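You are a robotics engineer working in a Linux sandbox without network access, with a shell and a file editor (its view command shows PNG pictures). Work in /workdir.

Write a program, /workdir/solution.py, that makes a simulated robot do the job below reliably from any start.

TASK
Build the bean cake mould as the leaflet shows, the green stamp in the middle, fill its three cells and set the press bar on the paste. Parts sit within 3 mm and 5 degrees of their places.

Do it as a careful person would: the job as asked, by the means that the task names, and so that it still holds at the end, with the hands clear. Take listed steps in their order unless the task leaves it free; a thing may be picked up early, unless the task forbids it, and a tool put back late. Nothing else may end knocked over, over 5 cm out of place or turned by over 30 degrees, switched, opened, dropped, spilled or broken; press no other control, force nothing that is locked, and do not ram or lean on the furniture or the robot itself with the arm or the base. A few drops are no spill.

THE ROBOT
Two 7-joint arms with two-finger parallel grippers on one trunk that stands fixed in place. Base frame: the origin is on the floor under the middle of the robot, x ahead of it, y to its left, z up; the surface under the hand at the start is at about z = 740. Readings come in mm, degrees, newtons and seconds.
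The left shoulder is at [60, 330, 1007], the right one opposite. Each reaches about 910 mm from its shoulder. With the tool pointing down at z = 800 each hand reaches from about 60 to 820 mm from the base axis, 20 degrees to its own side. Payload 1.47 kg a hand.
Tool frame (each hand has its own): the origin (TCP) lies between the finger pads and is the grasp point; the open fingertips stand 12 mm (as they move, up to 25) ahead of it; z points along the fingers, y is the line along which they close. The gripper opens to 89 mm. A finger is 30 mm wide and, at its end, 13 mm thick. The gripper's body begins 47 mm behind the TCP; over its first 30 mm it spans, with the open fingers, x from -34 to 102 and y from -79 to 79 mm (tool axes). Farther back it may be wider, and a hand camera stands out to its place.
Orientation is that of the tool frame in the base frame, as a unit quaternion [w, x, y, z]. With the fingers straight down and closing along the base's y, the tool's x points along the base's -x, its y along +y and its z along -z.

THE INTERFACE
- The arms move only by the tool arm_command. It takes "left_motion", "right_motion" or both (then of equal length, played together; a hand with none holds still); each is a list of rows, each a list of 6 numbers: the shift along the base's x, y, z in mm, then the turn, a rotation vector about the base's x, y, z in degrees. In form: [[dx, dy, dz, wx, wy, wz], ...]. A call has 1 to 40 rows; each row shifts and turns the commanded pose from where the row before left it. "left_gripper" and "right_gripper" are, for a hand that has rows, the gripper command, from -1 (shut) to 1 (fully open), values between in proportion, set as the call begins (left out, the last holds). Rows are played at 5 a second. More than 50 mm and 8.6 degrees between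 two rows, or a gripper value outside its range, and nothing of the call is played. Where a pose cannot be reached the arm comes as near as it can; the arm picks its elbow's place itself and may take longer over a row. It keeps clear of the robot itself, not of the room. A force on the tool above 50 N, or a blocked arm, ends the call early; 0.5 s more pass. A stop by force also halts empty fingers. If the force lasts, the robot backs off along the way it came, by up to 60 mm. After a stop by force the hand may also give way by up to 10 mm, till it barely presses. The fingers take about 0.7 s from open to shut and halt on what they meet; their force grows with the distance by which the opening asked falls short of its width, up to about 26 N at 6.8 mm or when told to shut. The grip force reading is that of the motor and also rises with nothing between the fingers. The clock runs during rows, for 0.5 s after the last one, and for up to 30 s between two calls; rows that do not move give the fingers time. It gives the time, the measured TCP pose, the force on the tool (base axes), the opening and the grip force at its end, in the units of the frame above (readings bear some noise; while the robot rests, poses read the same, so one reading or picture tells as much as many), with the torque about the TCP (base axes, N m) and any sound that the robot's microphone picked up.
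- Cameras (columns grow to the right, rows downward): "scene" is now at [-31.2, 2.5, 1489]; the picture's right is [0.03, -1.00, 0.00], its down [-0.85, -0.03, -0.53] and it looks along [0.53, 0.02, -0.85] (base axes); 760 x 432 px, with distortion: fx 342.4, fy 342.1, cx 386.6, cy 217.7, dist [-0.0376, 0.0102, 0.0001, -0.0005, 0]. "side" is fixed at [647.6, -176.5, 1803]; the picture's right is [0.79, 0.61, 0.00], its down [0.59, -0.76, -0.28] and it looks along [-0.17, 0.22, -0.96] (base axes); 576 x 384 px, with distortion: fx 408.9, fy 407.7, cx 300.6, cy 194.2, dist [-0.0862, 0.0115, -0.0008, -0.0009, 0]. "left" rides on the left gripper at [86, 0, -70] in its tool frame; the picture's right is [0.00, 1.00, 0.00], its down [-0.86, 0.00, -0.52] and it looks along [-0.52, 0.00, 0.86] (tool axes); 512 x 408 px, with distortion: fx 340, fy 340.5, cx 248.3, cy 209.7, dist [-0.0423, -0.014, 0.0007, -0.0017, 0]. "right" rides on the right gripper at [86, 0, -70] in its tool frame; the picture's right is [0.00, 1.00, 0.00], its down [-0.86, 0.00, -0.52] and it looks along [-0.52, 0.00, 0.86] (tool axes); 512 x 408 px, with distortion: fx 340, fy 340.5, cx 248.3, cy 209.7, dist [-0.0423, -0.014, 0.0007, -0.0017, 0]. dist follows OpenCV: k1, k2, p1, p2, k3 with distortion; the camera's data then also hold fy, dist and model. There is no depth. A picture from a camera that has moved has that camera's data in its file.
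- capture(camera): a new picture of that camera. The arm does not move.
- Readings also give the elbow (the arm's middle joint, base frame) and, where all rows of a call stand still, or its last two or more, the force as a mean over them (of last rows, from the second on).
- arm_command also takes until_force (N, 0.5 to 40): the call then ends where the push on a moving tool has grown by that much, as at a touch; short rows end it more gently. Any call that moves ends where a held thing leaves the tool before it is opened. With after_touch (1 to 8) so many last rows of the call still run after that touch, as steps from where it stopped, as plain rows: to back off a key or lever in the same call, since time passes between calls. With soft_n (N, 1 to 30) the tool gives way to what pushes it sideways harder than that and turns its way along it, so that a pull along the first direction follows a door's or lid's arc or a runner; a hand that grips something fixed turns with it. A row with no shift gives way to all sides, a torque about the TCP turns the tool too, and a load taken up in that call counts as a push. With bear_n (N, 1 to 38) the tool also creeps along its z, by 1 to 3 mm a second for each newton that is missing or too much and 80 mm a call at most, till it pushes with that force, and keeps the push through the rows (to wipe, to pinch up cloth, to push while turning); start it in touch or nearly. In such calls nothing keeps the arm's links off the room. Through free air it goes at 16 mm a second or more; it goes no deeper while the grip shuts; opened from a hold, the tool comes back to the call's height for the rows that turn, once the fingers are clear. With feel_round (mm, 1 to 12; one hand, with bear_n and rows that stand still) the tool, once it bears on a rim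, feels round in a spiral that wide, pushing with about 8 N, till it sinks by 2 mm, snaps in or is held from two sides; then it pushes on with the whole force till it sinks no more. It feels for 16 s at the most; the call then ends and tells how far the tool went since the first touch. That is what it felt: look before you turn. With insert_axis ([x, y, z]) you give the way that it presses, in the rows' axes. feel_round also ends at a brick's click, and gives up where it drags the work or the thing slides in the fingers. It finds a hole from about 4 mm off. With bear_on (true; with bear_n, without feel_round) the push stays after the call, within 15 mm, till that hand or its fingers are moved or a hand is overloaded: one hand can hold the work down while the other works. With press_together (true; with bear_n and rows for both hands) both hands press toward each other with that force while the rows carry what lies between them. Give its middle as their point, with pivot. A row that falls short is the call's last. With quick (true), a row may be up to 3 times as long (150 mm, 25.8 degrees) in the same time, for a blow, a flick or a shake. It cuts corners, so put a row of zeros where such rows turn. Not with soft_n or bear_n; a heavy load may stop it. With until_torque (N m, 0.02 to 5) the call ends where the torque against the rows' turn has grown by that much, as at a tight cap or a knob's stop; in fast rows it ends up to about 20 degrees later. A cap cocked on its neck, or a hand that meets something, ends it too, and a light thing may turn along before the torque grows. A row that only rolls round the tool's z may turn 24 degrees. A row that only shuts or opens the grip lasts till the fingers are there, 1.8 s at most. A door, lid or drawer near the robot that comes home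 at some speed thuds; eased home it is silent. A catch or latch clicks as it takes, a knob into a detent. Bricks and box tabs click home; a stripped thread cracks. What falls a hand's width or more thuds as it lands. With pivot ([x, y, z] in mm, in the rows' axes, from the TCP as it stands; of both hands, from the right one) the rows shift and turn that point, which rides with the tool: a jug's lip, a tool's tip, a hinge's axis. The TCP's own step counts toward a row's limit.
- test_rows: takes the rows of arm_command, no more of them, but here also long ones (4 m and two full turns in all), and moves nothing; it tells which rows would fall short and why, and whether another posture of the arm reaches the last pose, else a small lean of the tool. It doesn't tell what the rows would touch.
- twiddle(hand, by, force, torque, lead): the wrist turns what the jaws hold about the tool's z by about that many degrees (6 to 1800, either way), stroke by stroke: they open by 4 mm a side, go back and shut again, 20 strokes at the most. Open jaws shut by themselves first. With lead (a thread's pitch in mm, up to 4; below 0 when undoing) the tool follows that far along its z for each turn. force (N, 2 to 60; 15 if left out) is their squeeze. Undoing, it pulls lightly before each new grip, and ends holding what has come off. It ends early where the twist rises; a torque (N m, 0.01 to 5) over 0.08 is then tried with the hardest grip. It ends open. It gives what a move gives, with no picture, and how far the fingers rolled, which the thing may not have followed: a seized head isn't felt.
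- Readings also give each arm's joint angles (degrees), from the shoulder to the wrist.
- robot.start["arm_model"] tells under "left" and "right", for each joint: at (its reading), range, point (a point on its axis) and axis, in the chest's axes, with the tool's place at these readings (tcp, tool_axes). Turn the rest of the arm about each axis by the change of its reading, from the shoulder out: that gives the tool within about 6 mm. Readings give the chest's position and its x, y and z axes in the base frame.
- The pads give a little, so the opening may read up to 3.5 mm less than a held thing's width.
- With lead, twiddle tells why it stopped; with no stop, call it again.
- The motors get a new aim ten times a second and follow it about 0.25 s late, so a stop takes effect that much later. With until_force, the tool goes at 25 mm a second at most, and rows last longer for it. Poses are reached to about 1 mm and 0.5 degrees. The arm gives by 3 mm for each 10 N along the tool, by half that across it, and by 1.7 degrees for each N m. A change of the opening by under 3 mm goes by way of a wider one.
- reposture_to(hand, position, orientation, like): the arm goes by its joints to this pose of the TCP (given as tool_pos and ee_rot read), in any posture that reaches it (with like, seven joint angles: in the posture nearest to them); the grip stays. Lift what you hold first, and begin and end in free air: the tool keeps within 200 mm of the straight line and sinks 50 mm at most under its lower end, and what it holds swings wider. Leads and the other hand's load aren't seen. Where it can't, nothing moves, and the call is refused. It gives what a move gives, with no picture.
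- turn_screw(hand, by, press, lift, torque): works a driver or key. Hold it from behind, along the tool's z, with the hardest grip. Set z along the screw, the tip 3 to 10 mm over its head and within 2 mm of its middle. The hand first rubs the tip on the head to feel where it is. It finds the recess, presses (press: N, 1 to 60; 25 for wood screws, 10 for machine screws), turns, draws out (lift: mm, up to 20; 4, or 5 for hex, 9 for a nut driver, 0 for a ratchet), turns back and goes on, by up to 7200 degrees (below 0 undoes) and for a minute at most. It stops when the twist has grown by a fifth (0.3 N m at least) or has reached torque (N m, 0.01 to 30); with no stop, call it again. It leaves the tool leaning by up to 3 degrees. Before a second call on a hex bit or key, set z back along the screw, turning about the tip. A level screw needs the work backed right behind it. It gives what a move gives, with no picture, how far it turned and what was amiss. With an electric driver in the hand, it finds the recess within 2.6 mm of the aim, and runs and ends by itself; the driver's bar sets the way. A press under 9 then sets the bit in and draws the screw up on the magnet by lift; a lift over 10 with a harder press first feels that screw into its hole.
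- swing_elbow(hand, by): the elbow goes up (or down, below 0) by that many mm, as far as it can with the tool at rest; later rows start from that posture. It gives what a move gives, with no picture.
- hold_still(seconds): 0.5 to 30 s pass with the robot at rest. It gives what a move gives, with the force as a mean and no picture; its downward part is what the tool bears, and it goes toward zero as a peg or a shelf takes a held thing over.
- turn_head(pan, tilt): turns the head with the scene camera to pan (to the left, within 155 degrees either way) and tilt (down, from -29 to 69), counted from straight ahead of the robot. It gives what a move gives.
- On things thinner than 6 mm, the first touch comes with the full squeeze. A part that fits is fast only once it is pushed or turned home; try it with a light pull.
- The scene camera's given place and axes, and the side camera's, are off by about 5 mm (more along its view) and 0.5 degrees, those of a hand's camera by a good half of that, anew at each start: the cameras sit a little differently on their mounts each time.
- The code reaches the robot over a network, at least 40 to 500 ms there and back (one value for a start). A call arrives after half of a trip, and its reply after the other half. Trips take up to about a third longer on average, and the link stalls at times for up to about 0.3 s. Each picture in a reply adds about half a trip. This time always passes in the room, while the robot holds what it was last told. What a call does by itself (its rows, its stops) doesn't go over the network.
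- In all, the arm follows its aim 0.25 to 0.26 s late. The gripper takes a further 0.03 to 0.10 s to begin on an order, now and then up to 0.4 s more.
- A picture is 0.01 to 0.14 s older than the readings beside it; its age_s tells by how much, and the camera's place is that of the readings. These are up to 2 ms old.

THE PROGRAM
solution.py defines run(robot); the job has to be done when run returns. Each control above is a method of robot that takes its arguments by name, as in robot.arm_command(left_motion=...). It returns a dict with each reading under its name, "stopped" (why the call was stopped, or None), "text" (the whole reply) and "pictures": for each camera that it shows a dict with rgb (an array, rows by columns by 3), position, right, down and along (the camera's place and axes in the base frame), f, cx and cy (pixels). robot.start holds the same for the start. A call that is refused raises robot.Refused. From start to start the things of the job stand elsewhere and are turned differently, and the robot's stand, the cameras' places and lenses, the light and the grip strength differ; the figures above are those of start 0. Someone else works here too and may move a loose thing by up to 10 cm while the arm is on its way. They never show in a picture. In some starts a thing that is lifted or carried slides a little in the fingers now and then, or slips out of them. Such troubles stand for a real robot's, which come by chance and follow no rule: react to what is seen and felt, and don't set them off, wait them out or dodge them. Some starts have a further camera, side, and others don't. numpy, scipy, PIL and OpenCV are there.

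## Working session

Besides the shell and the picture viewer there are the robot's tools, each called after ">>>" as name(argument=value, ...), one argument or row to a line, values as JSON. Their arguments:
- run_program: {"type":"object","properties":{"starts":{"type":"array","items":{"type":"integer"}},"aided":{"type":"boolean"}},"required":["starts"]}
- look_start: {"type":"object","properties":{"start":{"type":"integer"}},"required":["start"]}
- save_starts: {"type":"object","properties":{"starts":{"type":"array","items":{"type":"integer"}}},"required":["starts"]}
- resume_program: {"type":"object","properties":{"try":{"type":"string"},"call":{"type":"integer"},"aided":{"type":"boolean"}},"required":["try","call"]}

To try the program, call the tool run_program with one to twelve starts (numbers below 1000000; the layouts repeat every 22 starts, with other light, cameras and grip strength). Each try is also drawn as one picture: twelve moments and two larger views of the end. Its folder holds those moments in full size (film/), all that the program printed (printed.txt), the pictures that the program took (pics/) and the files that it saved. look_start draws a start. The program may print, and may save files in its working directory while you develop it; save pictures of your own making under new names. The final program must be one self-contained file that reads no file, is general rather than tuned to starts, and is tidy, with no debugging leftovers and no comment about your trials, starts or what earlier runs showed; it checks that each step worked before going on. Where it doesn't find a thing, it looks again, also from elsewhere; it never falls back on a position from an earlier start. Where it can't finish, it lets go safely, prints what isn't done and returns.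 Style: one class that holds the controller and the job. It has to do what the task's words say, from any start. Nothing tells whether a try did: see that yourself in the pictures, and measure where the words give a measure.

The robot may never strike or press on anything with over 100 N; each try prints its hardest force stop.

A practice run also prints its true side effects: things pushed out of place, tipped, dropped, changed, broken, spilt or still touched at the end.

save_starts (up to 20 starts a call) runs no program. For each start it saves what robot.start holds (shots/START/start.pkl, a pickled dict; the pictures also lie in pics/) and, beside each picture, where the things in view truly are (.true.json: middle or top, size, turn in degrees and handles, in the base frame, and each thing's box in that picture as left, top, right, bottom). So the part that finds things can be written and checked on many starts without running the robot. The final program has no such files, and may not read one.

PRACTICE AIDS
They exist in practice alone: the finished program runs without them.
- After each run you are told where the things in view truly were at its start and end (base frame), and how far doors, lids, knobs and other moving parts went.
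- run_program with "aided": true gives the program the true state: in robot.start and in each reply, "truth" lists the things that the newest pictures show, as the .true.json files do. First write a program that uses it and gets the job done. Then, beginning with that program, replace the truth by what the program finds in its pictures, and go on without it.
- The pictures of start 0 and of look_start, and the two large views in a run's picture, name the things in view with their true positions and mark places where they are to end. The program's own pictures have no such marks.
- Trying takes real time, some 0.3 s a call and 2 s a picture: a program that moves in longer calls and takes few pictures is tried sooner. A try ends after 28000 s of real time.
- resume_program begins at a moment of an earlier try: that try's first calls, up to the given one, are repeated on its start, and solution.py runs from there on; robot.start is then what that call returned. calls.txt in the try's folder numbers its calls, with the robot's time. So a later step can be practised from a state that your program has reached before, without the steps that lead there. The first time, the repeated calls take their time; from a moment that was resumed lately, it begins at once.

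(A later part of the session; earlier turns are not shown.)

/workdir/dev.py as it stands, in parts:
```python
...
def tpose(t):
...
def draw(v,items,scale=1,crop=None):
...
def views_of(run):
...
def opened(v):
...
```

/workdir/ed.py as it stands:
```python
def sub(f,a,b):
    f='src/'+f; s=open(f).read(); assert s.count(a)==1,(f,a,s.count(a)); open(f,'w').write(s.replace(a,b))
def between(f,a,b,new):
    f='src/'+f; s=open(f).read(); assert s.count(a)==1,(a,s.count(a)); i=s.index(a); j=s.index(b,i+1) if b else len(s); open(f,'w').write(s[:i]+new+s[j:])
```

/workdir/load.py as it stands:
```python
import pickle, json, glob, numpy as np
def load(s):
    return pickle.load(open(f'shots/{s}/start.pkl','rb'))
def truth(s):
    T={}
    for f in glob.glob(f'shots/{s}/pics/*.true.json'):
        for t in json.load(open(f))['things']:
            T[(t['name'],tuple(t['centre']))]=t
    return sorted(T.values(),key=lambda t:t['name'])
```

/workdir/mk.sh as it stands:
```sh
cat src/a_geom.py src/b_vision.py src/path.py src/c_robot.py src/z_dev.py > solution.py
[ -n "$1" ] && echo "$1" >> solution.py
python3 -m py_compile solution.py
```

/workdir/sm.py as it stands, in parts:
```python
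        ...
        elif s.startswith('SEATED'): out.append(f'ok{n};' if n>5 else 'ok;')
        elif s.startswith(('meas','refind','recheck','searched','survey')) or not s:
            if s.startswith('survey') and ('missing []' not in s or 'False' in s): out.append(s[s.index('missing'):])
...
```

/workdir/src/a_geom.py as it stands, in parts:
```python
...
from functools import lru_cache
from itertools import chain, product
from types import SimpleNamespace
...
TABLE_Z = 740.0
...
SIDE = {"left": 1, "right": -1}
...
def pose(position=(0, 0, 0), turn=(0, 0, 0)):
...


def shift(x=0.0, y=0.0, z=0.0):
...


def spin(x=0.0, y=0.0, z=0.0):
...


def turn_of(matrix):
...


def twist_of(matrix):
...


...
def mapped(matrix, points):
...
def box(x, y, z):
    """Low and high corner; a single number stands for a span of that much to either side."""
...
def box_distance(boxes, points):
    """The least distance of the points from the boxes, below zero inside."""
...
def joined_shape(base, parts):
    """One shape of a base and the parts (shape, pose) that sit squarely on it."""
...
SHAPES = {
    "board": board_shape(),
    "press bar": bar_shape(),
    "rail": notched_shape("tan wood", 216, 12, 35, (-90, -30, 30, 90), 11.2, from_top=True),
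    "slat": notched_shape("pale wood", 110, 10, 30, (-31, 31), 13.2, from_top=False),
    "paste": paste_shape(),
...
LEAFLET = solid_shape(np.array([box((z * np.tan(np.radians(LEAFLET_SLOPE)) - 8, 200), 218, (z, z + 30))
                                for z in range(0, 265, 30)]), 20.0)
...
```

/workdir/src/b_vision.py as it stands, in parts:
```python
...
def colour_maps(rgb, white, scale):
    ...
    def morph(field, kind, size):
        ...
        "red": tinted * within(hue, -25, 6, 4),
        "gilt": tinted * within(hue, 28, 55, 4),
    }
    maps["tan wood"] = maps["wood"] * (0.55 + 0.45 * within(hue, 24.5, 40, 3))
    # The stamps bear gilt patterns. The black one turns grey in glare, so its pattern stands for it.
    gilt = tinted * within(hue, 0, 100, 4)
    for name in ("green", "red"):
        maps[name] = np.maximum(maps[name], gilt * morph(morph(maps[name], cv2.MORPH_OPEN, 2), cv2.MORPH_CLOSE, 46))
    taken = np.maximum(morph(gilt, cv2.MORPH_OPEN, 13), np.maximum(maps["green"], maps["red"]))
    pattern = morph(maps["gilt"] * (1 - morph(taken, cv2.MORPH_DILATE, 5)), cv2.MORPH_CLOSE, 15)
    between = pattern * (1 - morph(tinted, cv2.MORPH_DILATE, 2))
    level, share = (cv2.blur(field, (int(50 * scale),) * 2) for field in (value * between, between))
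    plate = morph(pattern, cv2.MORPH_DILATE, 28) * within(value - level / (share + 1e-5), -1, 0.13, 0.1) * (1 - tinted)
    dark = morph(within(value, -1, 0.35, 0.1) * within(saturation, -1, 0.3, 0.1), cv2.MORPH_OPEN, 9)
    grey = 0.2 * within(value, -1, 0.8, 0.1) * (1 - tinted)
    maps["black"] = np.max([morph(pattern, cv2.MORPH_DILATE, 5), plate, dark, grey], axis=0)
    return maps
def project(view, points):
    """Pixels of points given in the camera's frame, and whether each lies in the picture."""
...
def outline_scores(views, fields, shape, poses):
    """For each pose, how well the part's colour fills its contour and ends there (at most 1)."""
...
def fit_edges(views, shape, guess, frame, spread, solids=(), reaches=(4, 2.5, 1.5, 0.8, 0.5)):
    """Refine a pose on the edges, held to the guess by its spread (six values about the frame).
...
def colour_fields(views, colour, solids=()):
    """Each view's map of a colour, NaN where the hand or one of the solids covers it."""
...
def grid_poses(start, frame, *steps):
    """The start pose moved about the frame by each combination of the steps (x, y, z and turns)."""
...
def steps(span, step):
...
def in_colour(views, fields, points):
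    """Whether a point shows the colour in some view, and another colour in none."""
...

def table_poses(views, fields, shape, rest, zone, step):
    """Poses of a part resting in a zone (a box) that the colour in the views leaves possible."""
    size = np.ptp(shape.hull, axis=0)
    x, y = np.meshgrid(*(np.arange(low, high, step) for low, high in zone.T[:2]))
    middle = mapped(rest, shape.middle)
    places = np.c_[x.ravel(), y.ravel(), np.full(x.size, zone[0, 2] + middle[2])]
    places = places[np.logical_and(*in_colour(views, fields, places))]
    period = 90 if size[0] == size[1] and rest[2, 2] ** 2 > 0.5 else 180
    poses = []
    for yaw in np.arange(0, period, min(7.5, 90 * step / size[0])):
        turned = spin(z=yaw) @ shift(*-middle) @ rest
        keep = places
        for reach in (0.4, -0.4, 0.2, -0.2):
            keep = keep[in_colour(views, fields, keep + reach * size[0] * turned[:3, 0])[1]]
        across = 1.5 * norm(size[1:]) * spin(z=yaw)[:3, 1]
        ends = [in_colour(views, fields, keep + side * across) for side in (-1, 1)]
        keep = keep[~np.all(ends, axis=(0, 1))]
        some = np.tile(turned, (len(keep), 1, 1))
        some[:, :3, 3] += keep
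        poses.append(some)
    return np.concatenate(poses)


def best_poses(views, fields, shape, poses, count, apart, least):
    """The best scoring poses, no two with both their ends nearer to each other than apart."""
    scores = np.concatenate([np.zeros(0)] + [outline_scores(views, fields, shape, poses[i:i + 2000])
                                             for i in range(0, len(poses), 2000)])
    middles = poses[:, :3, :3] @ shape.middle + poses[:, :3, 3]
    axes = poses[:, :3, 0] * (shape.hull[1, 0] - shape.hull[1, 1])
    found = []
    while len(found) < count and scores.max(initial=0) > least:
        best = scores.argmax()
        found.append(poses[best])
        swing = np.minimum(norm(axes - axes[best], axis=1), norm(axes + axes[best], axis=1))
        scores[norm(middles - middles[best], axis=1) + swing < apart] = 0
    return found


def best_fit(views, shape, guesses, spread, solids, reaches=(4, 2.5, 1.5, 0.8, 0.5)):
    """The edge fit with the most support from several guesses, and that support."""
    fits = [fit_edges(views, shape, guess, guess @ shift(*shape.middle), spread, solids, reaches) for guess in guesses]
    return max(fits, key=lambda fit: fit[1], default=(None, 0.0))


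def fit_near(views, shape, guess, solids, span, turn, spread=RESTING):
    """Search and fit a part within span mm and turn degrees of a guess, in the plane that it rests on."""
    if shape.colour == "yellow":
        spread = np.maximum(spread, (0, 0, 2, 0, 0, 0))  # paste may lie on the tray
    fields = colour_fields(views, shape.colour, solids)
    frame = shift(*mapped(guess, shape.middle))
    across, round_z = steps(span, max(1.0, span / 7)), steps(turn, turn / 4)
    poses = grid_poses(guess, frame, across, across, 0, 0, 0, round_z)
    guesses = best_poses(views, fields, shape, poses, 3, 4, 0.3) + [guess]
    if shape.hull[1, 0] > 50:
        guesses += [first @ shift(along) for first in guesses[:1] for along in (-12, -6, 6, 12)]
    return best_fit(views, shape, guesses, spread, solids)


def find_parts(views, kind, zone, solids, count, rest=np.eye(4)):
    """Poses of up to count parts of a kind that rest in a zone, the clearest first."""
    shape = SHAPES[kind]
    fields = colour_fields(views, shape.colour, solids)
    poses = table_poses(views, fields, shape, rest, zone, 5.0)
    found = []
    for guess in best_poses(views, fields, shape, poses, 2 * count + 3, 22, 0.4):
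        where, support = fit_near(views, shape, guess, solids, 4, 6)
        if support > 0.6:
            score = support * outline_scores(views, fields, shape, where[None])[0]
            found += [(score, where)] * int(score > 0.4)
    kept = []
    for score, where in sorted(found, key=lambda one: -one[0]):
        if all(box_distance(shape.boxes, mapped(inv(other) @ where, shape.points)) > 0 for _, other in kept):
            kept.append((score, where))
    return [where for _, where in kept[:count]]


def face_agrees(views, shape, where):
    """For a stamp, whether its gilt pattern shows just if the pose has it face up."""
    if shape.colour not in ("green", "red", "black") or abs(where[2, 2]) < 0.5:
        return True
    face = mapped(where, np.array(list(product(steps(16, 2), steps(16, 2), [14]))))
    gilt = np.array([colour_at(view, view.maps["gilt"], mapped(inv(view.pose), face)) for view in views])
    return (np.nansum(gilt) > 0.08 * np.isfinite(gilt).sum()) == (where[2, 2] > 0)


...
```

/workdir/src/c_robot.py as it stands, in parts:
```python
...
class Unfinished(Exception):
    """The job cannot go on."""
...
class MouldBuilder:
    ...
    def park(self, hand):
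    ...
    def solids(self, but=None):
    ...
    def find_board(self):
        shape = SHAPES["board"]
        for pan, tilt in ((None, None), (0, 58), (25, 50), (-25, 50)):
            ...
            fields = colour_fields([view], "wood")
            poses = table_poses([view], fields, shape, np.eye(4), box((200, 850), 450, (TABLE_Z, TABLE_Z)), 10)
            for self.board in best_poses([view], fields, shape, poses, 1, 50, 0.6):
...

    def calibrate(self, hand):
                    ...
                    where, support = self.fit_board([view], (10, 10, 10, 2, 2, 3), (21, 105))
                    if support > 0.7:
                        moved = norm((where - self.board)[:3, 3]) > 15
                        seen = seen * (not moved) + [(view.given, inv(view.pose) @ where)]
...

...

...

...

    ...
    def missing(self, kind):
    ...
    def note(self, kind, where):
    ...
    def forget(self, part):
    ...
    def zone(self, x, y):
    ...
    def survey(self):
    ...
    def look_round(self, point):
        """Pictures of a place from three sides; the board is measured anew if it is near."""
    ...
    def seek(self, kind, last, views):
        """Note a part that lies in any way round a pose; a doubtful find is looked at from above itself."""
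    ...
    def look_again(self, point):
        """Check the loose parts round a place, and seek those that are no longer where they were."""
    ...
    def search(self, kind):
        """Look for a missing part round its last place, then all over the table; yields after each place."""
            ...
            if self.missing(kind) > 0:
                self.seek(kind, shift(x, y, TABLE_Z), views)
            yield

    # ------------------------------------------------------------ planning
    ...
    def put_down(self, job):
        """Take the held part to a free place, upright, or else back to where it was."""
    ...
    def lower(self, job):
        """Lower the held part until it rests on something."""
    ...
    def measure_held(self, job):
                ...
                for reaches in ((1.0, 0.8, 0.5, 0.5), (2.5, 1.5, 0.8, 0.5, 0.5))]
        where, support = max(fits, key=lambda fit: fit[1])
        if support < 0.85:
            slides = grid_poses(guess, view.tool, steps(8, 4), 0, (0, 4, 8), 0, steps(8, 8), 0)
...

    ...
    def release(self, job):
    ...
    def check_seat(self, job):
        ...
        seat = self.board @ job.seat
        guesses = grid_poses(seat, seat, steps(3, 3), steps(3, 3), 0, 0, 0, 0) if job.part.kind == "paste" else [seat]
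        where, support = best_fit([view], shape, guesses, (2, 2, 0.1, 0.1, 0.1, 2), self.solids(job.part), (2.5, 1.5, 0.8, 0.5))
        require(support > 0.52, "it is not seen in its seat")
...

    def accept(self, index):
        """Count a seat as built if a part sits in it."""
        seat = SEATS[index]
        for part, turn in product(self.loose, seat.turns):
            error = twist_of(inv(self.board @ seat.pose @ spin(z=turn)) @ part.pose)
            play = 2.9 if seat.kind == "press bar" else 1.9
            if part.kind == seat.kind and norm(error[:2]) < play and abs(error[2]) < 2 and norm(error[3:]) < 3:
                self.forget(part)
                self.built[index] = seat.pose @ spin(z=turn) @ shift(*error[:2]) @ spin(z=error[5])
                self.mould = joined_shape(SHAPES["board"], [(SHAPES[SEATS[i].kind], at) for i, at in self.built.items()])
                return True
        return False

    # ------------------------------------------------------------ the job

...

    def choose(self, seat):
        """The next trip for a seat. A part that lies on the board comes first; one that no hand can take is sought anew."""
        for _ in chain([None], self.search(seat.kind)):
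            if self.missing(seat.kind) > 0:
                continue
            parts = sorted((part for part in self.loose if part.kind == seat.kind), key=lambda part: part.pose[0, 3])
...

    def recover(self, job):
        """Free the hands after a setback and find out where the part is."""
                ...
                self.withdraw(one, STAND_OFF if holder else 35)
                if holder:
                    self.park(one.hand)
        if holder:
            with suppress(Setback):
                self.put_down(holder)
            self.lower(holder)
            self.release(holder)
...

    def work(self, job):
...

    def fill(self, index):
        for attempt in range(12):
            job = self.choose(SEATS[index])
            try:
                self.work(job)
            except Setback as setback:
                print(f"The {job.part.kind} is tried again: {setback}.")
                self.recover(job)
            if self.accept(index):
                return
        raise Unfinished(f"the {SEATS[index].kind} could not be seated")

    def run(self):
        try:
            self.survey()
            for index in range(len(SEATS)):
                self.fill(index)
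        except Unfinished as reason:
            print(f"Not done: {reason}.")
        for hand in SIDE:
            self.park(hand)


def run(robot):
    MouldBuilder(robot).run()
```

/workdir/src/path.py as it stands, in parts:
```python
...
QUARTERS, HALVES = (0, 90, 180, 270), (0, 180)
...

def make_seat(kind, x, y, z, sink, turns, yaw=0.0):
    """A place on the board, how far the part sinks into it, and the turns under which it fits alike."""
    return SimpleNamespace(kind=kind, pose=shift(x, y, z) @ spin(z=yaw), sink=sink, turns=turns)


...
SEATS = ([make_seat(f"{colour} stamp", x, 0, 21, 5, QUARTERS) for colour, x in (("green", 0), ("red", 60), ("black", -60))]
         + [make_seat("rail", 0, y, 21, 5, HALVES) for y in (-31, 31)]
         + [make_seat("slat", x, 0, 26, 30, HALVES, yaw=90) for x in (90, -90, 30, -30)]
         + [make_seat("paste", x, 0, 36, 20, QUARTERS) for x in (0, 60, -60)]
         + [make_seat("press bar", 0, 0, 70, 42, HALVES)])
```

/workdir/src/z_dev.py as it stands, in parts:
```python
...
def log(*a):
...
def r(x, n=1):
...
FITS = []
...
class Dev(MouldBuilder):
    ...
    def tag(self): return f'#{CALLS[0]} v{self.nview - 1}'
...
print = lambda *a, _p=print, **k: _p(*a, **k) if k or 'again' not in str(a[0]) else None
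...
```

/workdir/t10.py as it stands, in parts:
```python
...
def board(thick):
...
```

View /workdir/pics/m.png

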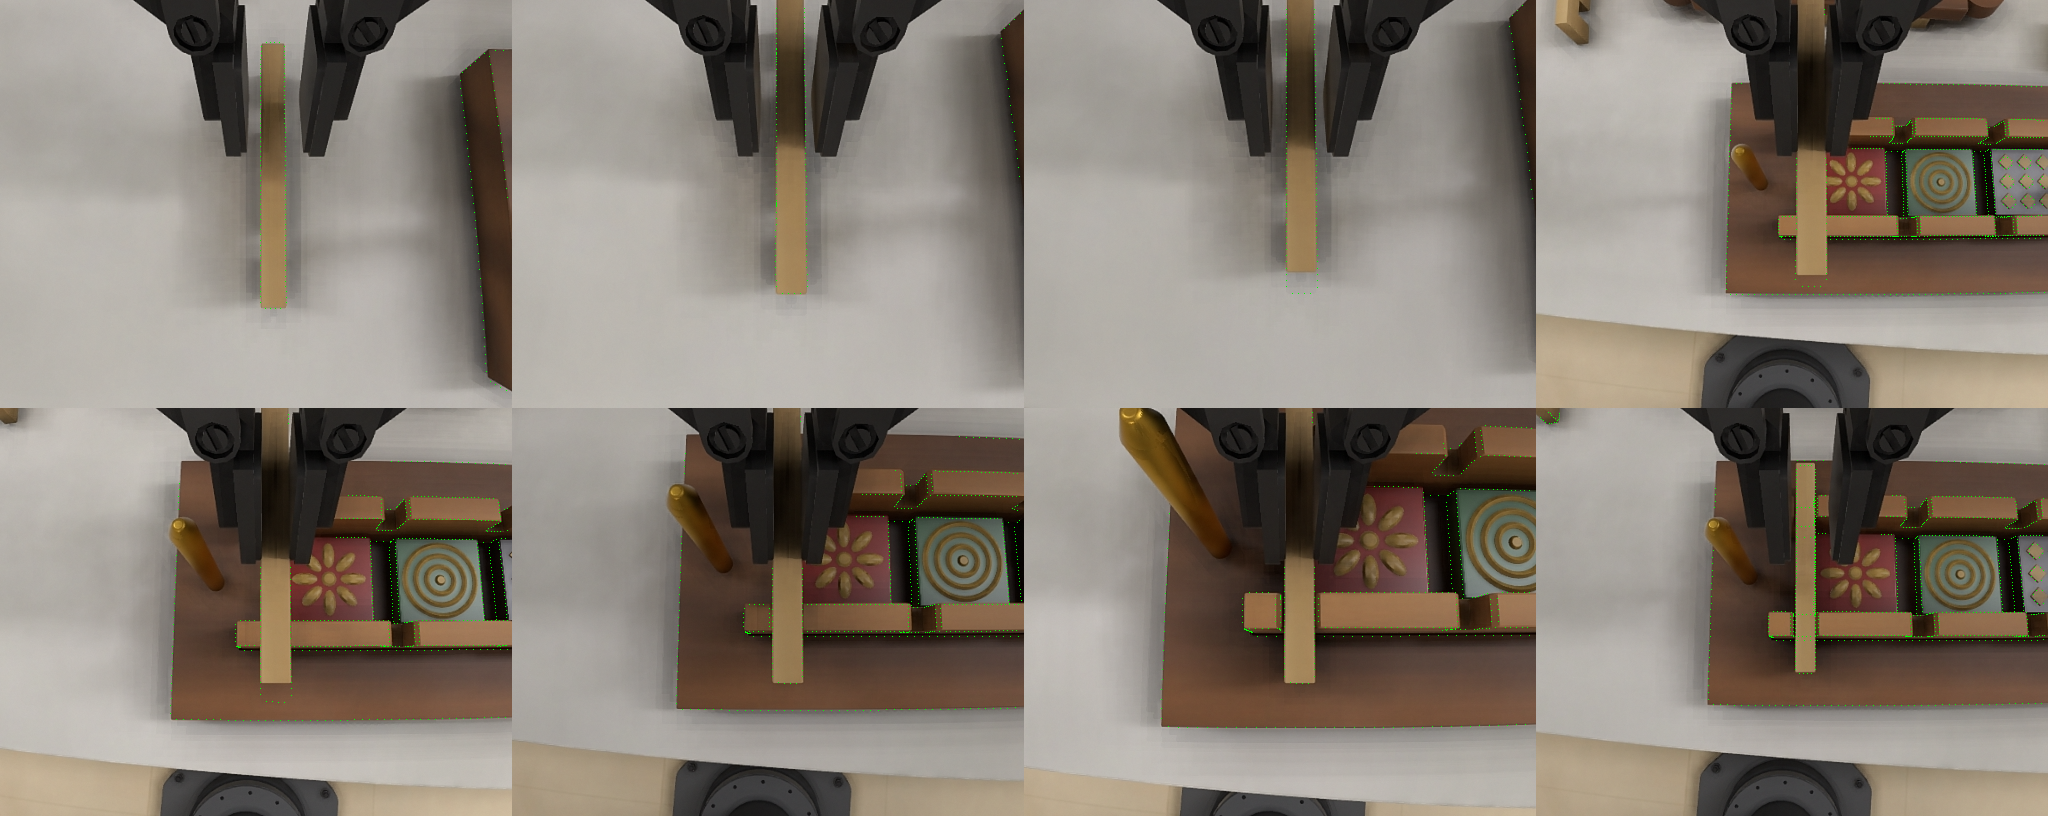

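```bash
cd /workdir && export OMP_NUM_THREADS=1 && cat > e.py <<'EOF'
from ed import *
between('b_vision.py','def best_fit(','def fit_near(','''def likeliest(fits, expected):
    """Of several fits (pose, support) the one with the most support; of like ones, the nearest to a pose."""
    return max(fits, key=lambda fit: fit[1] - 0.008 * norm(twist_of(inv(expected) @ fit[0])))


def best_fit(views, shape, guesses, spread, solids, reaches=(4, 2.5, 1.5, 0.8, 0.5)):
    """The likeliest edge fit from several guesses, the first of them the expected pose; and its support."""
    return likeliest([fit_edges(views, shape, guess, guess @ shift(*shape.middle), spread, solids, reaches)
                      for guess in guesses], guesses[0])


''')
sub('b_vision.py','''    guesses = best_poses(views, fields, shape, poses, 3, 4, 0.3) + [guess]
    if shape.hull[1, 0] > 50:
        guesses += [first @ shift(along) for first in guesses[:1] for along in (-12, -6, 6, 12)]
''','''    guesses = [guess] + best_poses(views, fields, shape, poses, 3, 4, 0.3)
    if shape.hull[1, 0] > 50:
        guesses += [guesses[:2][-1] @ shift(along) for along in (-12, -6, 6, 12)]
''')
between('c_robot.py','        where, support = max(fits, key=lambda fit: fit[1])\n        if support < 0.85:','        if support > 0.7:\n            job.held','''        if likeliest(fits, guess)[1] < 0.85:
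            slides = grid_poses(guess, view.tool, steps(8, 4), 0, (0, 4, 8), 0, steps(8, 8), 0)
            fits += [fit_edges([view], shape, slid, view.tool, spread, mould, (2.5, 1.5, 0.8, 0.5)) for slid in slides]
        where, support = likeliest(fits, guess)
''')
sub('c_robot.py','''        guesses = grid_poses(seat, seat, steps(3, 3), steps(3, 3), 0, 0, 0, 0) if job.part.kind == "paste" else [seat]
''','''        slips = (0, -3, 3) if job.part.kind == "paste" else 0
        guesses = grid_poses(seat, seat, slips, slips, 0, 0, 0, 0)
''')
between('c_robot.py','    def accept(self, index):','    # ------------------------------------------------------------ the job','''    def seated(self, seat, where, slack=0.0):
        """The pose on the board of a part that sits in a seat; None if it does not."""
        for place in (seat.pose @ spin(z=turn) for turn in seat.turns):
            error = twist_of(inv(self.board @ place) @ where)
            if (np.array([norm(error[:2]), abs(error[2]), norm(error[3:])]) < np.array([seat.play, 2, 3]) + slack).all():
                return place @ shift(*error[:2]) @ spin(z=error[5])
        return None

    def record(self, index, place):
        """Note a seat as built, with its part's pose on the board, or as open."""
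        self.built = {i: at for i, at in {**self.built, index: place}.items() if at is not None}
        self.mould = joined_shape(SHAPES["board"], [(SHAPES[SEATS[i].kind], at) for i, at in self.built.items()])

    def accept(self, index):
        """Whether a seat is built; it counts as built once a part is seen to sit in it."""
        for part in self.loose:
            place = self.seated(SEATS[index], part.pose) if part.kind == SEATS[index].kind else None
            if place is not None:
                self.forget(part)
                self.record(index, place)
        return index in self.built

    def inspect(self, index, views):
        """Count a seat as open again if its part has plainly left it."""
        seat, place = SEATS[index], self.built[index]
        self.record(index, None)
        where, support = fit_near(views, SHAPES[seat.kind], self.board @ place, self.solids(), 4, 6)
        if support < 0.35:
            self.seek(seat.kind, self.board @ place, views)
        elif support > 0.7 and self.seated(seat, where, slack=0.6) is None:
            self.note(seat.kind, where)
        else:
            self.record(index, place)

''')
sub('c_robot.py','''        for _ in chain([None], self.search(seat.kind)):
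            if self.missing(seat.kind) > 0:
''','''        for searched_everywhere in chain([False], self.search(seat.kind), [True]):
            if self.missing(seat.kind) > 0 and not searched_everywhere:
''')
sub('c_robot.py','''                self.seek(kind, shift(x, y, TABLE_Z), views)
            yield
''','''                self.seek(kind, shift(x, y, TABLE_Z), views)
            yield False
''')
sub('c_robot.py','''        if holder:
            with suppress(Setback):
                self.put_down(holder)
            self.lower(holder)
            self.release(holder)
        self.look_again(''','''        self.let_go()
        self.look_again(''')
sub('c_robot.py','''    def recover(self, job):''','''    def let_go(self):
        """Set down whatever a hand holds, at a free place if it can get there."""
        if self.holder:
            with suppress(Setback):
                self.put_down(self.holder)
            self.lower(self.holder)
            self.release(self.holder)

    def recover(self, job):''')
between('c_robot.py','    def fill(self, index):','def run(robot):','''    def fill(self, index):
        attempts = 0
        while not self.accept(index):
            attempts += 1
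            if attempts > 12:
                raise Unfinished(f"the {SEATS[index].kind} could not be seated")
            job = self.choose(SEATS[index])
            try:
                self.work(job)
            except Setback as setback:
                print(f"The {job.part.kind} is tried again: {setback}.")
                self.recover(job)

    def build(self, layer):
        """Fill the seats of one step of the leaflet, then look the whole step over."""
        for attempt in range(3):
            for index in layer:
                self.fill(index)
            views = self.look_round(self.board[:3, 3])
            for index in layer if views else ():
                self.inspect(index, views)
            if all(index in self.built for index in layer):
                return
        raise Unfinished("a part does not stay in its seat")

    def run(self):
        try:
            self.survey()
            for layer in LAYERS:
                self.build(layer)
        except (Unfinished, self.robot.Refused) as reason:
            open_seats = ", ".join(seat.kind for index, seat in enumerate(SEATS) if index not in self.built)
            print(f"Stopped because {reason}. Not seated: {open_seats}.")
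            with suppress(self.robot.Refused):
                self.let_go()
        for hand in SIDE:
            self.park(hand)


''')
sub('path.py','''def make_seat(kind, x, y, z, sink, turns, yaw=0.0):
    """A place on the board, how far the part sinks into it, and the turns under which it fits alike."""
    return SimpleNamespace(kind=kind, pose=shift(x, y, z) @ spin(z=yaw), sink=sink, turns=turns)''','''def make_seat(kind, x, y, z, sink, turns, yaw=0.0, play=1.9):
    """A place on the board: how far the part sinks into it, the turns under which it fits alike, its play there."""
    return SimpleNamespace(kind=kind, pose=shift(x, y, z) @ spin(z=yaw), sink=sink, turns=turns, play=play)''')
sub('path.py','''[make_seat("press bar", 0, 0, 70, 42, HALVES)])''','''[make_seat("press bar", 0, 0, 70, 42, HALVES, play=2.9)])
LAYERS = (range(0, 3), range(3, 5), range(5, 9), range(9, 12), range(12, 13))''')
between('z_dev.py','    def accept(self, index):','    def recover(self, job):','''    def accept(self, index):
        was = index in self.built
        ok = super().accept(index)
        seat = SEATS[index]
        if ok and not was: log('  SEATED', self.tag(), r((inv(seat.pose) @ self.built[index])[:2, 3]), 'sup', r(max([f[1] for f in FITS[-1:]], default=0), 2)); self.lastview_caller = ''
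        elif not ok and self.lastview_caller == 'check_seat' and self.job.seat is not None: log('  NOT SEATED', self.tag(), r(twist_of(inv(self.board @ self.job.seat) @ self.job.part.pose)))
        return ok
    def inspect(self, index, views):
        at = self.built[index]; seat = SEATS[index]; self.record(index, None)
        w, s = fit_near(views, SHAPES[seat.kind], self.board @ at, self.solids(), 4, 6); self.record(index, at)
        super().inspect(index, views)
        place = min((seat.pose @ spin(z=t) for t in seat.turns), key=lambda p: norm(turn_of(inv(p) @ at)))
        log('  inspect' if index in self.built else '  UNSEATED', self.tag(), index, len(views), f'sup {s:.2f}', r(twist_of(inv(self.board @ place) @ w)))
''')
sub('../sm.py',"s.startswith(('meas','refind',","s.startswith(('inspect','meas','refind',")
EOF
python3 e.py && sh mk.sh && cat t3.py | head -40 && cat tf.py
```

```text
from dev import *
cal=pickle.load(open('calib_all.pkl','rb'))
for s in map(int,sys.argv[1:]):
    t0=time.time()
    views,T,b=survey(s)
    for k,v in views.items():
        if k!='scene': v.pose=v.given@cal[s,k[:-2]][0]
    b=cal[s,'left'][1]
    t=[t for t in T if t['name']=='leaflet'][0]
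    L=tpose(t)@spin(z=90)@shift(-96.5)
    w=find_leaflet([views[k] for k in ('scene','lefts2','rights2')],b)
    print(s,'leaflet',twist_of(inv(L)@w)[[0,1,5]].round(0),end=' | ')
    solids=[(b,SHAPES['board'].boxes,1.0),(w,LEAFLET_BOXES,-15)]
    c=b[:3,3]
    for kind,n,vk,zone in [('press bar',1,['lefts2','rights2'],((c[0]+80,c[0]+330),(c[1]-200,c[1]+200))),
        ('rail',2,['lefts0','lefts1'],((c[0]-200,c[0]+380),(c[1],c[1]+560))),('slat',4,['lefts0','lefts1','lefts2'],((c[0]-200,c[0]+380),(c[1],c[1]+560)))]+[
        (k,3 if k=='paste' else 1,['rights0','rights1','rights2'],((c[0]-200,c[0]+380),(c[1]-560,c[1]+20))) for k in ('paste','red stamp','green stamp','black stamp')]:
        f=find_parts([views[k] for k in vk],kind,box(*zone,(TABLE_Z,TABLE_Z)),solids,n)
        tr=[tpose(t) for t in T if NAMES.get(t['name'])==kind]
        o=[]
        for p in f:
            d=[twist_of(inv(q)@p) for q in tr]; d=min(d,key=lambda e:norm(e[:2])); per=90 if kind[-5:] in('stamp','paste') else 180
            ya=(d[5]+per/2)%per-per/2
            if norm(d[:2])>2.2 or abs(ya)>1.5: o.append(f'({d[0]:.1f},{d[1]:.1f},{d[2]:.1f},{ya:.1f})')
        if o or len(f)<n: print(kind[:5],' '.join(o),'MISSING'*(len(f)<n),end=' | ')
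        solids+=[(p,SHAPES[kind].boxes,1.0) for p in f[:n]]
    print(round(time.time()-t0))
from dev import *
import copy
from multiprocessing import Pool
C=pickle.load(open('cases.pkl','rb'))
def things_of(c):
    m=joined_shape(SHAPES['board'],[(SHAPES[SEATS[i].kind],w) for i,w in c['built'].items()])
    return [(m,c['board'])]+([(LEAFLET,c['leaflet'])] if c['leaflet'] is not None else [])+[(SHAPES[k],p) for k,p in c['others']]
def judge(c,p):
    t=c['truth']
    if p is None: return False
    e=mapped(p,SHAPES[c['kind']].middle)-t['centre']; dt=abs(tilt_of(p)-t['tilt'])
    if c['kind']=='paste': dt=min(dt,abs(180-tilt_of(p)-t['tilt']))
    return norm(e)<(9.5 if 'bar' in c['kind'] else 4) and dt<5
def one(n):
    c=C[n]; vs=[opened(copy.copy(v)) for v in c['views']]; t0=time.time(); th=things_of(c); sh=SHAPES[c['kind']]
    p=find_fallen(vs,sh,c['last'],th); sup=p is not None and confirmed(vs,sh,p,[(w,o.boxes,-20 if o is LEAFLET else .5) for o,w in th]); t=c['truth']; dt=time.time()-t0
    s=(0,0) if p is None else (sup,outline_scores(vs,colour_fields(vs,sh.colour),sh,p[None])[0])
    return n,judge(c,p),dt,s,f"{n} {c['name'][4:]} {c['kind']} true {np.array(t['centre'])-(0,0,740)} y{t['yaw']} t{t['tilt']} got "+('none' if p is None else f"{(mapped(p,sh.middle)-(0,0,740)).round()} y{yaw_of(p):.0f} t{tilt_of(p):.0f} sup {s[0]:.2f} col {s[1]:.2f}")
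if __name__=='__main__':
    idx=[int(a) for a in sys.argv[1:] if a.isdigit()] or [n for n,c in enumerate(C) if len(sys.argv)<2 or any(a in c['kind'] for a in sys.argv[1:])]
    with Pool(2) as P: R=P.map(one,idx,1)
    for n,ok,dt,s,l in R:
        if not ok or s[0]<0.75: print('ok ' if ok else 'BAD',l)
    print(sum(r[1] for r in R),'of',len(R),'mean time',np.mean([r[2] for r in R]).round(1))
```

```bash
cd /workdir && export OMP_NUM_THREADS=1 && (python3 t3.py $(seq 0 10) > o1.txt 2>&1 & python3 t3.py $(seq 11 21) > o2.txt 2>&1; wait; cat o1.txt o2.txt | cut -c1-200)
```

```text
0 leaflet [-14.   9.  -2.] | 38
1 leaflet [ 7. -5. -3.] | 38
2 leaflet [-6. -9. -1.] | 34
3 leaflet [-2.  7. -2.] | slat (2.3,0.2,-0.0,0.3)  | 36
4 leaflet [-15.   8.  -2.] | 28
5 leaflet [-6. -1.  1.] | 29
6 leaflet [-3.  3.  3.] | 30
7 leaflet [-10.   4.  -2.] | rail (1.8,-1.6,0.4,0.1)  | slat (-1.5,-1.8,-0.1,0.5) (1.9,1.6,-0.1,-0.0)  | black  MISSING | 28
8 leaflet [-4.  1.  1.] | 36
9 leaflet [-12.   4.  -2.] | 38
10 leaflet [-5.  2. -0.] | 35
11 leaflet [-3.  4.  0.] | 38
12 leaflet [-5. 17. -2.] | 37
13 leaflet [-13.  12.  -2.] | paste (-2.3,0.9,-2.7,0.2)  | 29
14 leaflet [ 5.  5. -2.] | 37
15 leaflet [-5.  4. -0.] | 30
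16 leaflet [-4.  3.  2.] | 29
17 leaflet [-14.  -2.  -2.] | 30
18 leaflet [-3.  7. -2.] | 28
19 leaflet [-13.   7.  -2.] | 39
20 leaflet [-10.  10.  -2.] | 32
21 leaflet [-15.   7.  -2.] | slat (1.7,1.5,-0.0,-0.5)  | 44
```

```bash
cd /workdir && export OMP_NUM_THREADS=1 && python3 tf.py
```

```text
Still running in the background as job /tmp/bash_jobs.1000/395590c99eaf (pid 5314).
```

```bash
cd /workdir && export OMP_NUM_THREADS=1 && cat /tmp/bash_jobs.1000/395590c99eaf/stdout; cat > t22.py <<'EOF'
from dev import *
cal=pickle.load(open('calib_all.pkl','rb'))
s=7
views,T,b=survey(s)
for k,v in views.items():
    if k!='scene': v.pose=v.given@cal[s,k[:-2]][0]
t=[t for t in T if t['name']=='lattice stamp'][0]; w=tpose(t); sh=SHAPES['black stamp']
vs=[views[k] for k in ('rights0','rights1','rights2')]
f=colour_fields(vs,'black'); w2,sup=fit_near(vs,sh,w,[],4,6)
print(sup,outline_scores(vs,f,sh,w2[None]),[outline_scores([v],[g],sh,w2[None]) for v,g in zip(vs,f)])
ims=[]
for v in vs:
    px,ok=project(v,mapped(inv(v.pose),w2[:3,3]))
    if ok:
        x,y=px.astype(int); sl=np.s_[max(y-50,0):y+50,max(x-50,0):x+50]
        for a in (v.rgb[sl][:,:,::-1],np.dstack([v.maps['black'][sl]*255]*3)): ims.append(cv2.resize(a.astype(np.uint8),(300,300)))
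V=views_of('018_start40'); print([(i,v.caller,v.camera) for i,v in enumerate(V[:16])])
vs=[opened(v) for v in V[:15] if v.camera=='left'][-3:]
for v in vs: ims.append(cv2.resize(draw(v,V[15].loose,1),(600,480)))
sh=SHAPES['rail']
for p in (pose((483,312,740),(0,0,102)),pose((551.5,334,740),(0,0,-90))):
    w2,sup=fit_near(vs,sh,p,[],4,6); print(sup,outline_scores(vs,colour_fields(vs,sh.colour),sh,w2[None]))
cv2.imwrite('pics/m.png',np.vstack([np.hstack(ims[:-3]+[np.zeros((300,1800-300*(len(ims)-3),3),np.uint8)]),np.hstack(ims[-3:])]))
EOF
python3 t22.py
```

```text
BAD 19 start32:72 rail true [650. -29.  38.] y-95.0 t0 got [650. -25.  58.] y85 t179 sup 0.00 col 0.58
BAD 23 start32:132 slat true [786.  94.   5.] y5.0 t90 got [376. 115.  19.] y-68 t99 sup 0.00 col 0.57
BAD 37 start34:195 slat true [543. 109.  15.] y-176.0 t0 got [516. 170.  15.] y-71 t0 sup 1.00 col 0.89
63 of 66 mean time 20.0
0.9898424958887226 [0.87] [array([0.87]), array([0.]), array([0.])]
[(0, 'find_board', 'scene'), (1, 'look_from', 'left'), (2, 'look_from', 'left'), (3, 'look_from', 'left'), (4, 'look_from', 'left'), (5, 'look_from', 'left'), (6, 'look_from', 'left'), (7, 'look_from', 'left'), (8, 'look_from', 'right'), (9, 'look_from', 'right'), (10, 'look_from', 'right'), (11, 'look_from', 'right'), (12, 'look_from', 'right'), (13, 'look_from', 'right'), (14, 'look_from', 'right'), (15, 'take', 'right')]
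0.9062360265904442 [0.91]
0.9179665328325297 [0.84]
```

View /workdir/pics/m.png

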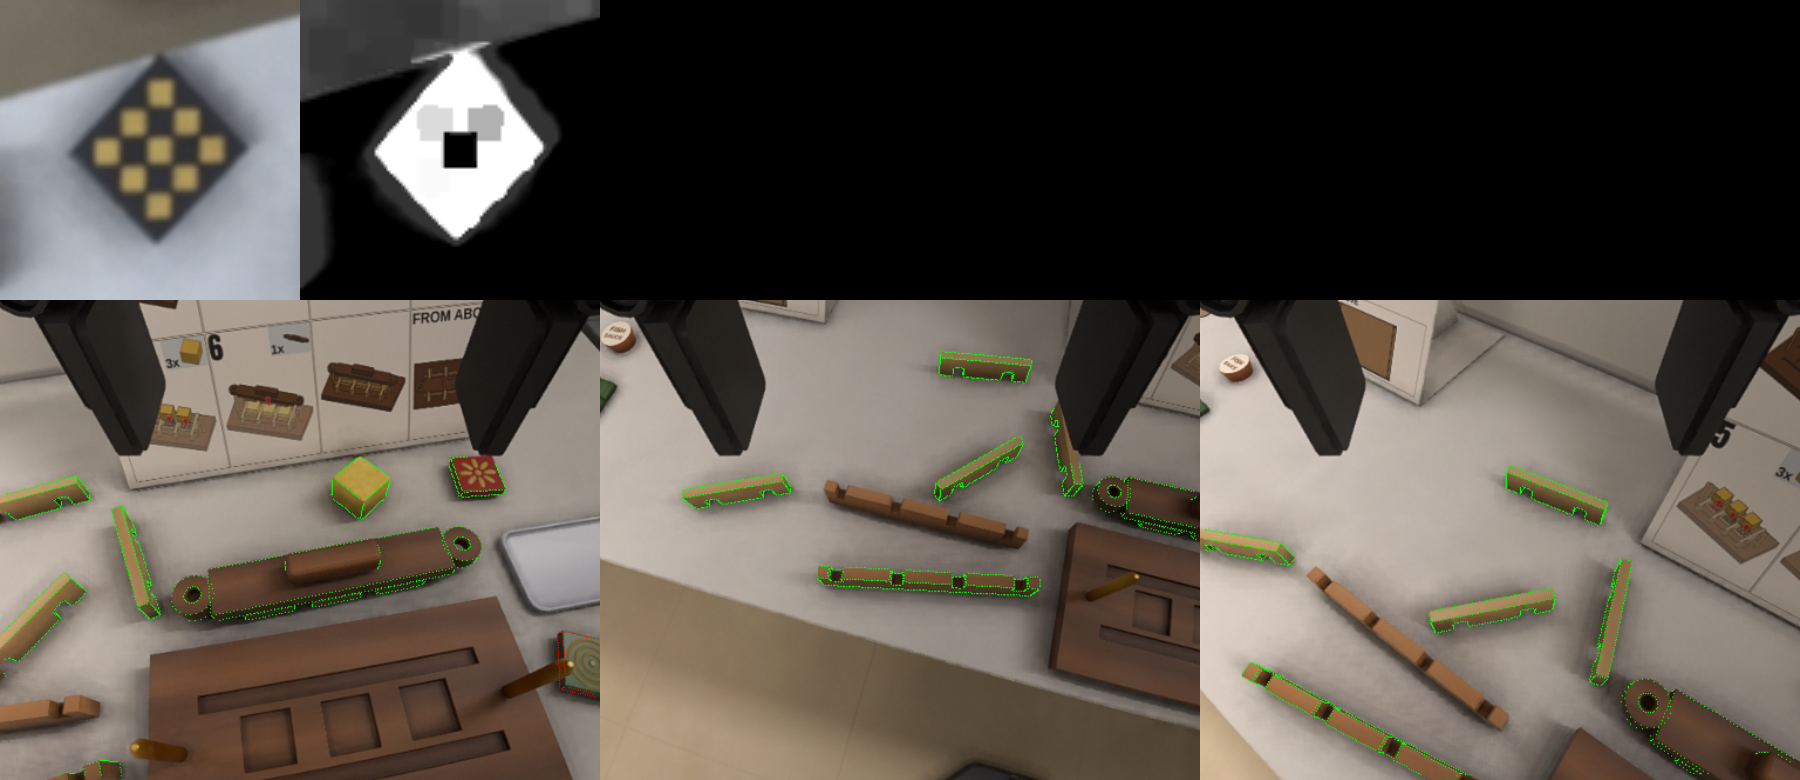

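```bash
cd /workdir && export OMP_NUM_THREADS=1 && cat > t23.py <<'EOF'
from dev import *
V=views_of('018_start40'); b=V[15].board
vs=[opened(V[i]) for i in (6,7,5,12)]; sh=SHAPES['rail']
sol=[(b,SHAPES['board'].boxes,.5),(V[15].leaflet,LEAFLET.boxes,-20)]+[(p,SHAPES[k].boxes,.5) for k,p in V[15].loose if k=='press bar']
f=colour_fields(vs,sh.colour,sol); zone=box((-200,380),(-20,560),0)+(*b[:2,3],740)
P=table_poses(vs,f,sh,np.eye(4),zone,5.); print(len(P))
near=P[norm(P[:,:2,3]-(551.5,334),axis=1)<8]; print([twist_of(p)[[0,1,5]] for p in near], outline_scores(vs,f,sh,near) if len(near) else 0)
for g in best_poses(vs,f,sh,P,12,22,0.4):
    w,s=fit_near(vs,sh,g,sol,4,6); print(twist_of(g)[[0,1,5]],outline_scores(vs,f,sh,g[None]),twist_of(w)[[0,1,5]],round(s,2))
EOF
python3 t23.py
```

```text
328
[array([552.78, 327.24,  85.42]), array([552.78, 332.24,  85.42]), array([552.78, 337.24,  85.42]), array([547.78, 327.24,  87.5 ]), array([552.78, 327.24,  87.5 ]), array([547.78, 332.24,  87.5 ]), array([552.78, 332.24,  87.5 ]), array([547.78, 337.24,  87.5 ]), array([552.78, 337.24,  87.5 ]), array([547.78, 327.24,  89.58]), array([552.78, 327.24,  89.58]), array([547.78, 332.24,  89.58]), array([552.78, 332.24,  89.58]), array([557.78, 332.24,  89.58]), array([547.78, 337.24,  89.58]), array([552.78, 337.24,  89.58]), array([557.78, 337.24,  89.58]), array([547.78, 327.24,  91.67]), array([552.78, 327.24,  91.67]), array([547.78, 332.24,  91.67]), array([552.78, 332.24,  91.67]), array([547.78, 337.24,  91.67]), array([552.78, 337.24,  91.67]), array([552.78, 327.24,  93.75]), array([552.78, 332.24,  93.75]), array([552.78, 337.24,  93.75])] [0.35 0.38 0.42 0.47 0.56 0.53 0.66 0.54 0.59 0.53 0.66 0.66 0.68 0.22 0.63 0.7  0.21 0.59 0.6  0.7  0.64 0.57 0.62 0.46 0.42 0.41]
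[482.78 312.24 102.08] [0.92] [483.25 312.16 102.24] 0.87
[492.78 262.24 102.08] [0.88] [495.97 253.56 102.19] 0.62
[487.78 287.24 102.08] [0.86] [488.41 288.19 102.22] 0.45
[502.78 222.24 102.08] [0.85] [500.91 230.37 102.16] 0.41
[477.78 337.24 102.08] [0.79] [480.82 323.29 102.32] 0.5
[507.78 202.24 104.17] [0.79] [508.55 195.01 102.09] 0.48
[497.78 242.24 100.  ] [0.77] [495.97 253.55 102.19] 0.62
[552.78 342.24  89.58] [0.71] [551.77 333.48  90.3 ] 0.87
[552.78 322.24  91.67] [0.62] [551.77 333.47  90.3 ] 0.87
[497.78 207.24  95.83] [0.53] [508.2  194.86 101.77] 0.51
[552.78 357.24  85.42] [0.44] [551.68 356.64  90.46] 0.46
```

```bash
cd /workdir && export OMP_NUM_THREADS=1 && cat > e.py <<'EOF'
from ed import *
between('b_vision.py','def find_parts(','def face_agrees(','''def find_parts(views, kind, zone, solids, count):
    """Poses of up to count parts of a kind that stand upright in a zone, the clearest first."""
    def free(where, others):
        return all(box_distance(boxes, mapped(inv(other) @ where, shape.points)) > margin - 3
                   for other, boxes, margin in others)

    shape = SHAPES[kind]
    fields = colour_fields(views, shape.colour, solids)
    guesses = best_poses(views, fields, shape, table_poses(views, fields, shape, zone, 5.0), 10 * count + 5, 22, 0.4)
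    found, clear = [], []
    for guess in islice((guess for guess in guesses if free(guess, clear)), 2 * count + 3):
        where, support = fit_near(views, shape, guess, solids, 4, 6)
        score = support * outline_scores(views, fields, shape, where[None])[0]
        if support > 0.6 and score > 0.4:
            found.append((score, where))
        if support > 0.8 and score > 0.55:
            clear.append((where, shape.boxes, 3))
    kept = []
    for _, where in sorted(found, key=lambda one: -one[0]):
        if free(where, kept + solids):
            kept.append((where, shape.boxes, 3))
    return [where for where, _, _ in kept[:count]]


''')
between('b_vision.py','def table_poses(','def best_poses(','''def table_poses(views, fields, shape, zone, step):
    """Poses of a part standing in a zone (a box) that the colour in the views leaves possible."""
    size = np.ptp(shape.hull, axis=0)
    x, y = np.meshgrid(*(np.arange(low, high, step) for low, high in zone.T[:2]))
    places = np.c_[x.ravel(), y.ravel(), np.full(x.size, zone[0, 2] + shape.middle[2])]
    places = places[np.logical_and(*in_colour(views, fields, places))]
    poses = []
    for yaw in np.arange(0, 90 if size[0] == size[1] else 180, min(7.5, 90 * step / size[0])):
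        turned = spin(z=yaw) @ shift(*-shape.middle)
        keep = places
        for reach in (0.4, -0.4, 0.2, -0.2):
            keep = keep[in_colour(views, fields, keep + reach * size[0] * turned[:3, 0])[1]]
        beside = [in_colour(views, fields, keep + side * 1.5 * norm(size[1:]) * turned[:3, 1]) for side in (-1, 1)]
        keep = keep[~np.all(beside, axis=(0, 1))]
        some = np.tile(turned, (len(keep), 1, 1))
        some[:, :3, 3] += keep
        poses.append(some)
    return np.concatenate(poses)


''')
sub('c_robot.py','table_poses([view], fields, shape, np.eye(4), box(','table_poses([view], fields, shape, box(')
sub('a_geom.py','from itertools import chain, product','from itertools import chain, islice, product')
sub('b_vision.py','taken = np.maximum(morph(gilt, cv2.MORPH_OPEN, 13),','taken = np.maximum(morph(gilt, cv2.MORPH_OPEN, 16),')
EOF
python3 e.py && sh mk.sh && python3 - <<'EOF'
import re
s=open('t3.py').read()
print('ok')
EOF
(python3 t3.py $(seq 0 10) > o1.txt 2>&1 & python3 t3.py $(seq 11 21) > o2.txt 2>&1; wait; cat o1.txt o2.txt | cut -c1-200 | grep -v '\] | [0-9]*$')
```

```text
ok
3 leaflet [-2.  7. -2.] | slat (2.3,0.2,-0.0,0.3)  | 23
7 leaflet [-10.   4.  -2.] | rail (1.8,-1.6,0.4,0.1)  | slat (-1.5,-1.8,-0.1,0.5) (1.9,1.6,-0.1,-0.0)  | 29
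13 leaflet [-13.  12.  -2.] | paste (-2.3,0.9,-2.7,0.2)  | 24
21 leaflet [-15.   7.  -2.] | slat (1.7,1.5,-0.0,-0.5)  | 32
```

```bash
cd /workdir && sh mk.sh "DROP={'stamp':.4,'rail':.5,'slat':.4,'paste':.5,'bar':.6}"
```

```text
(no output)
```

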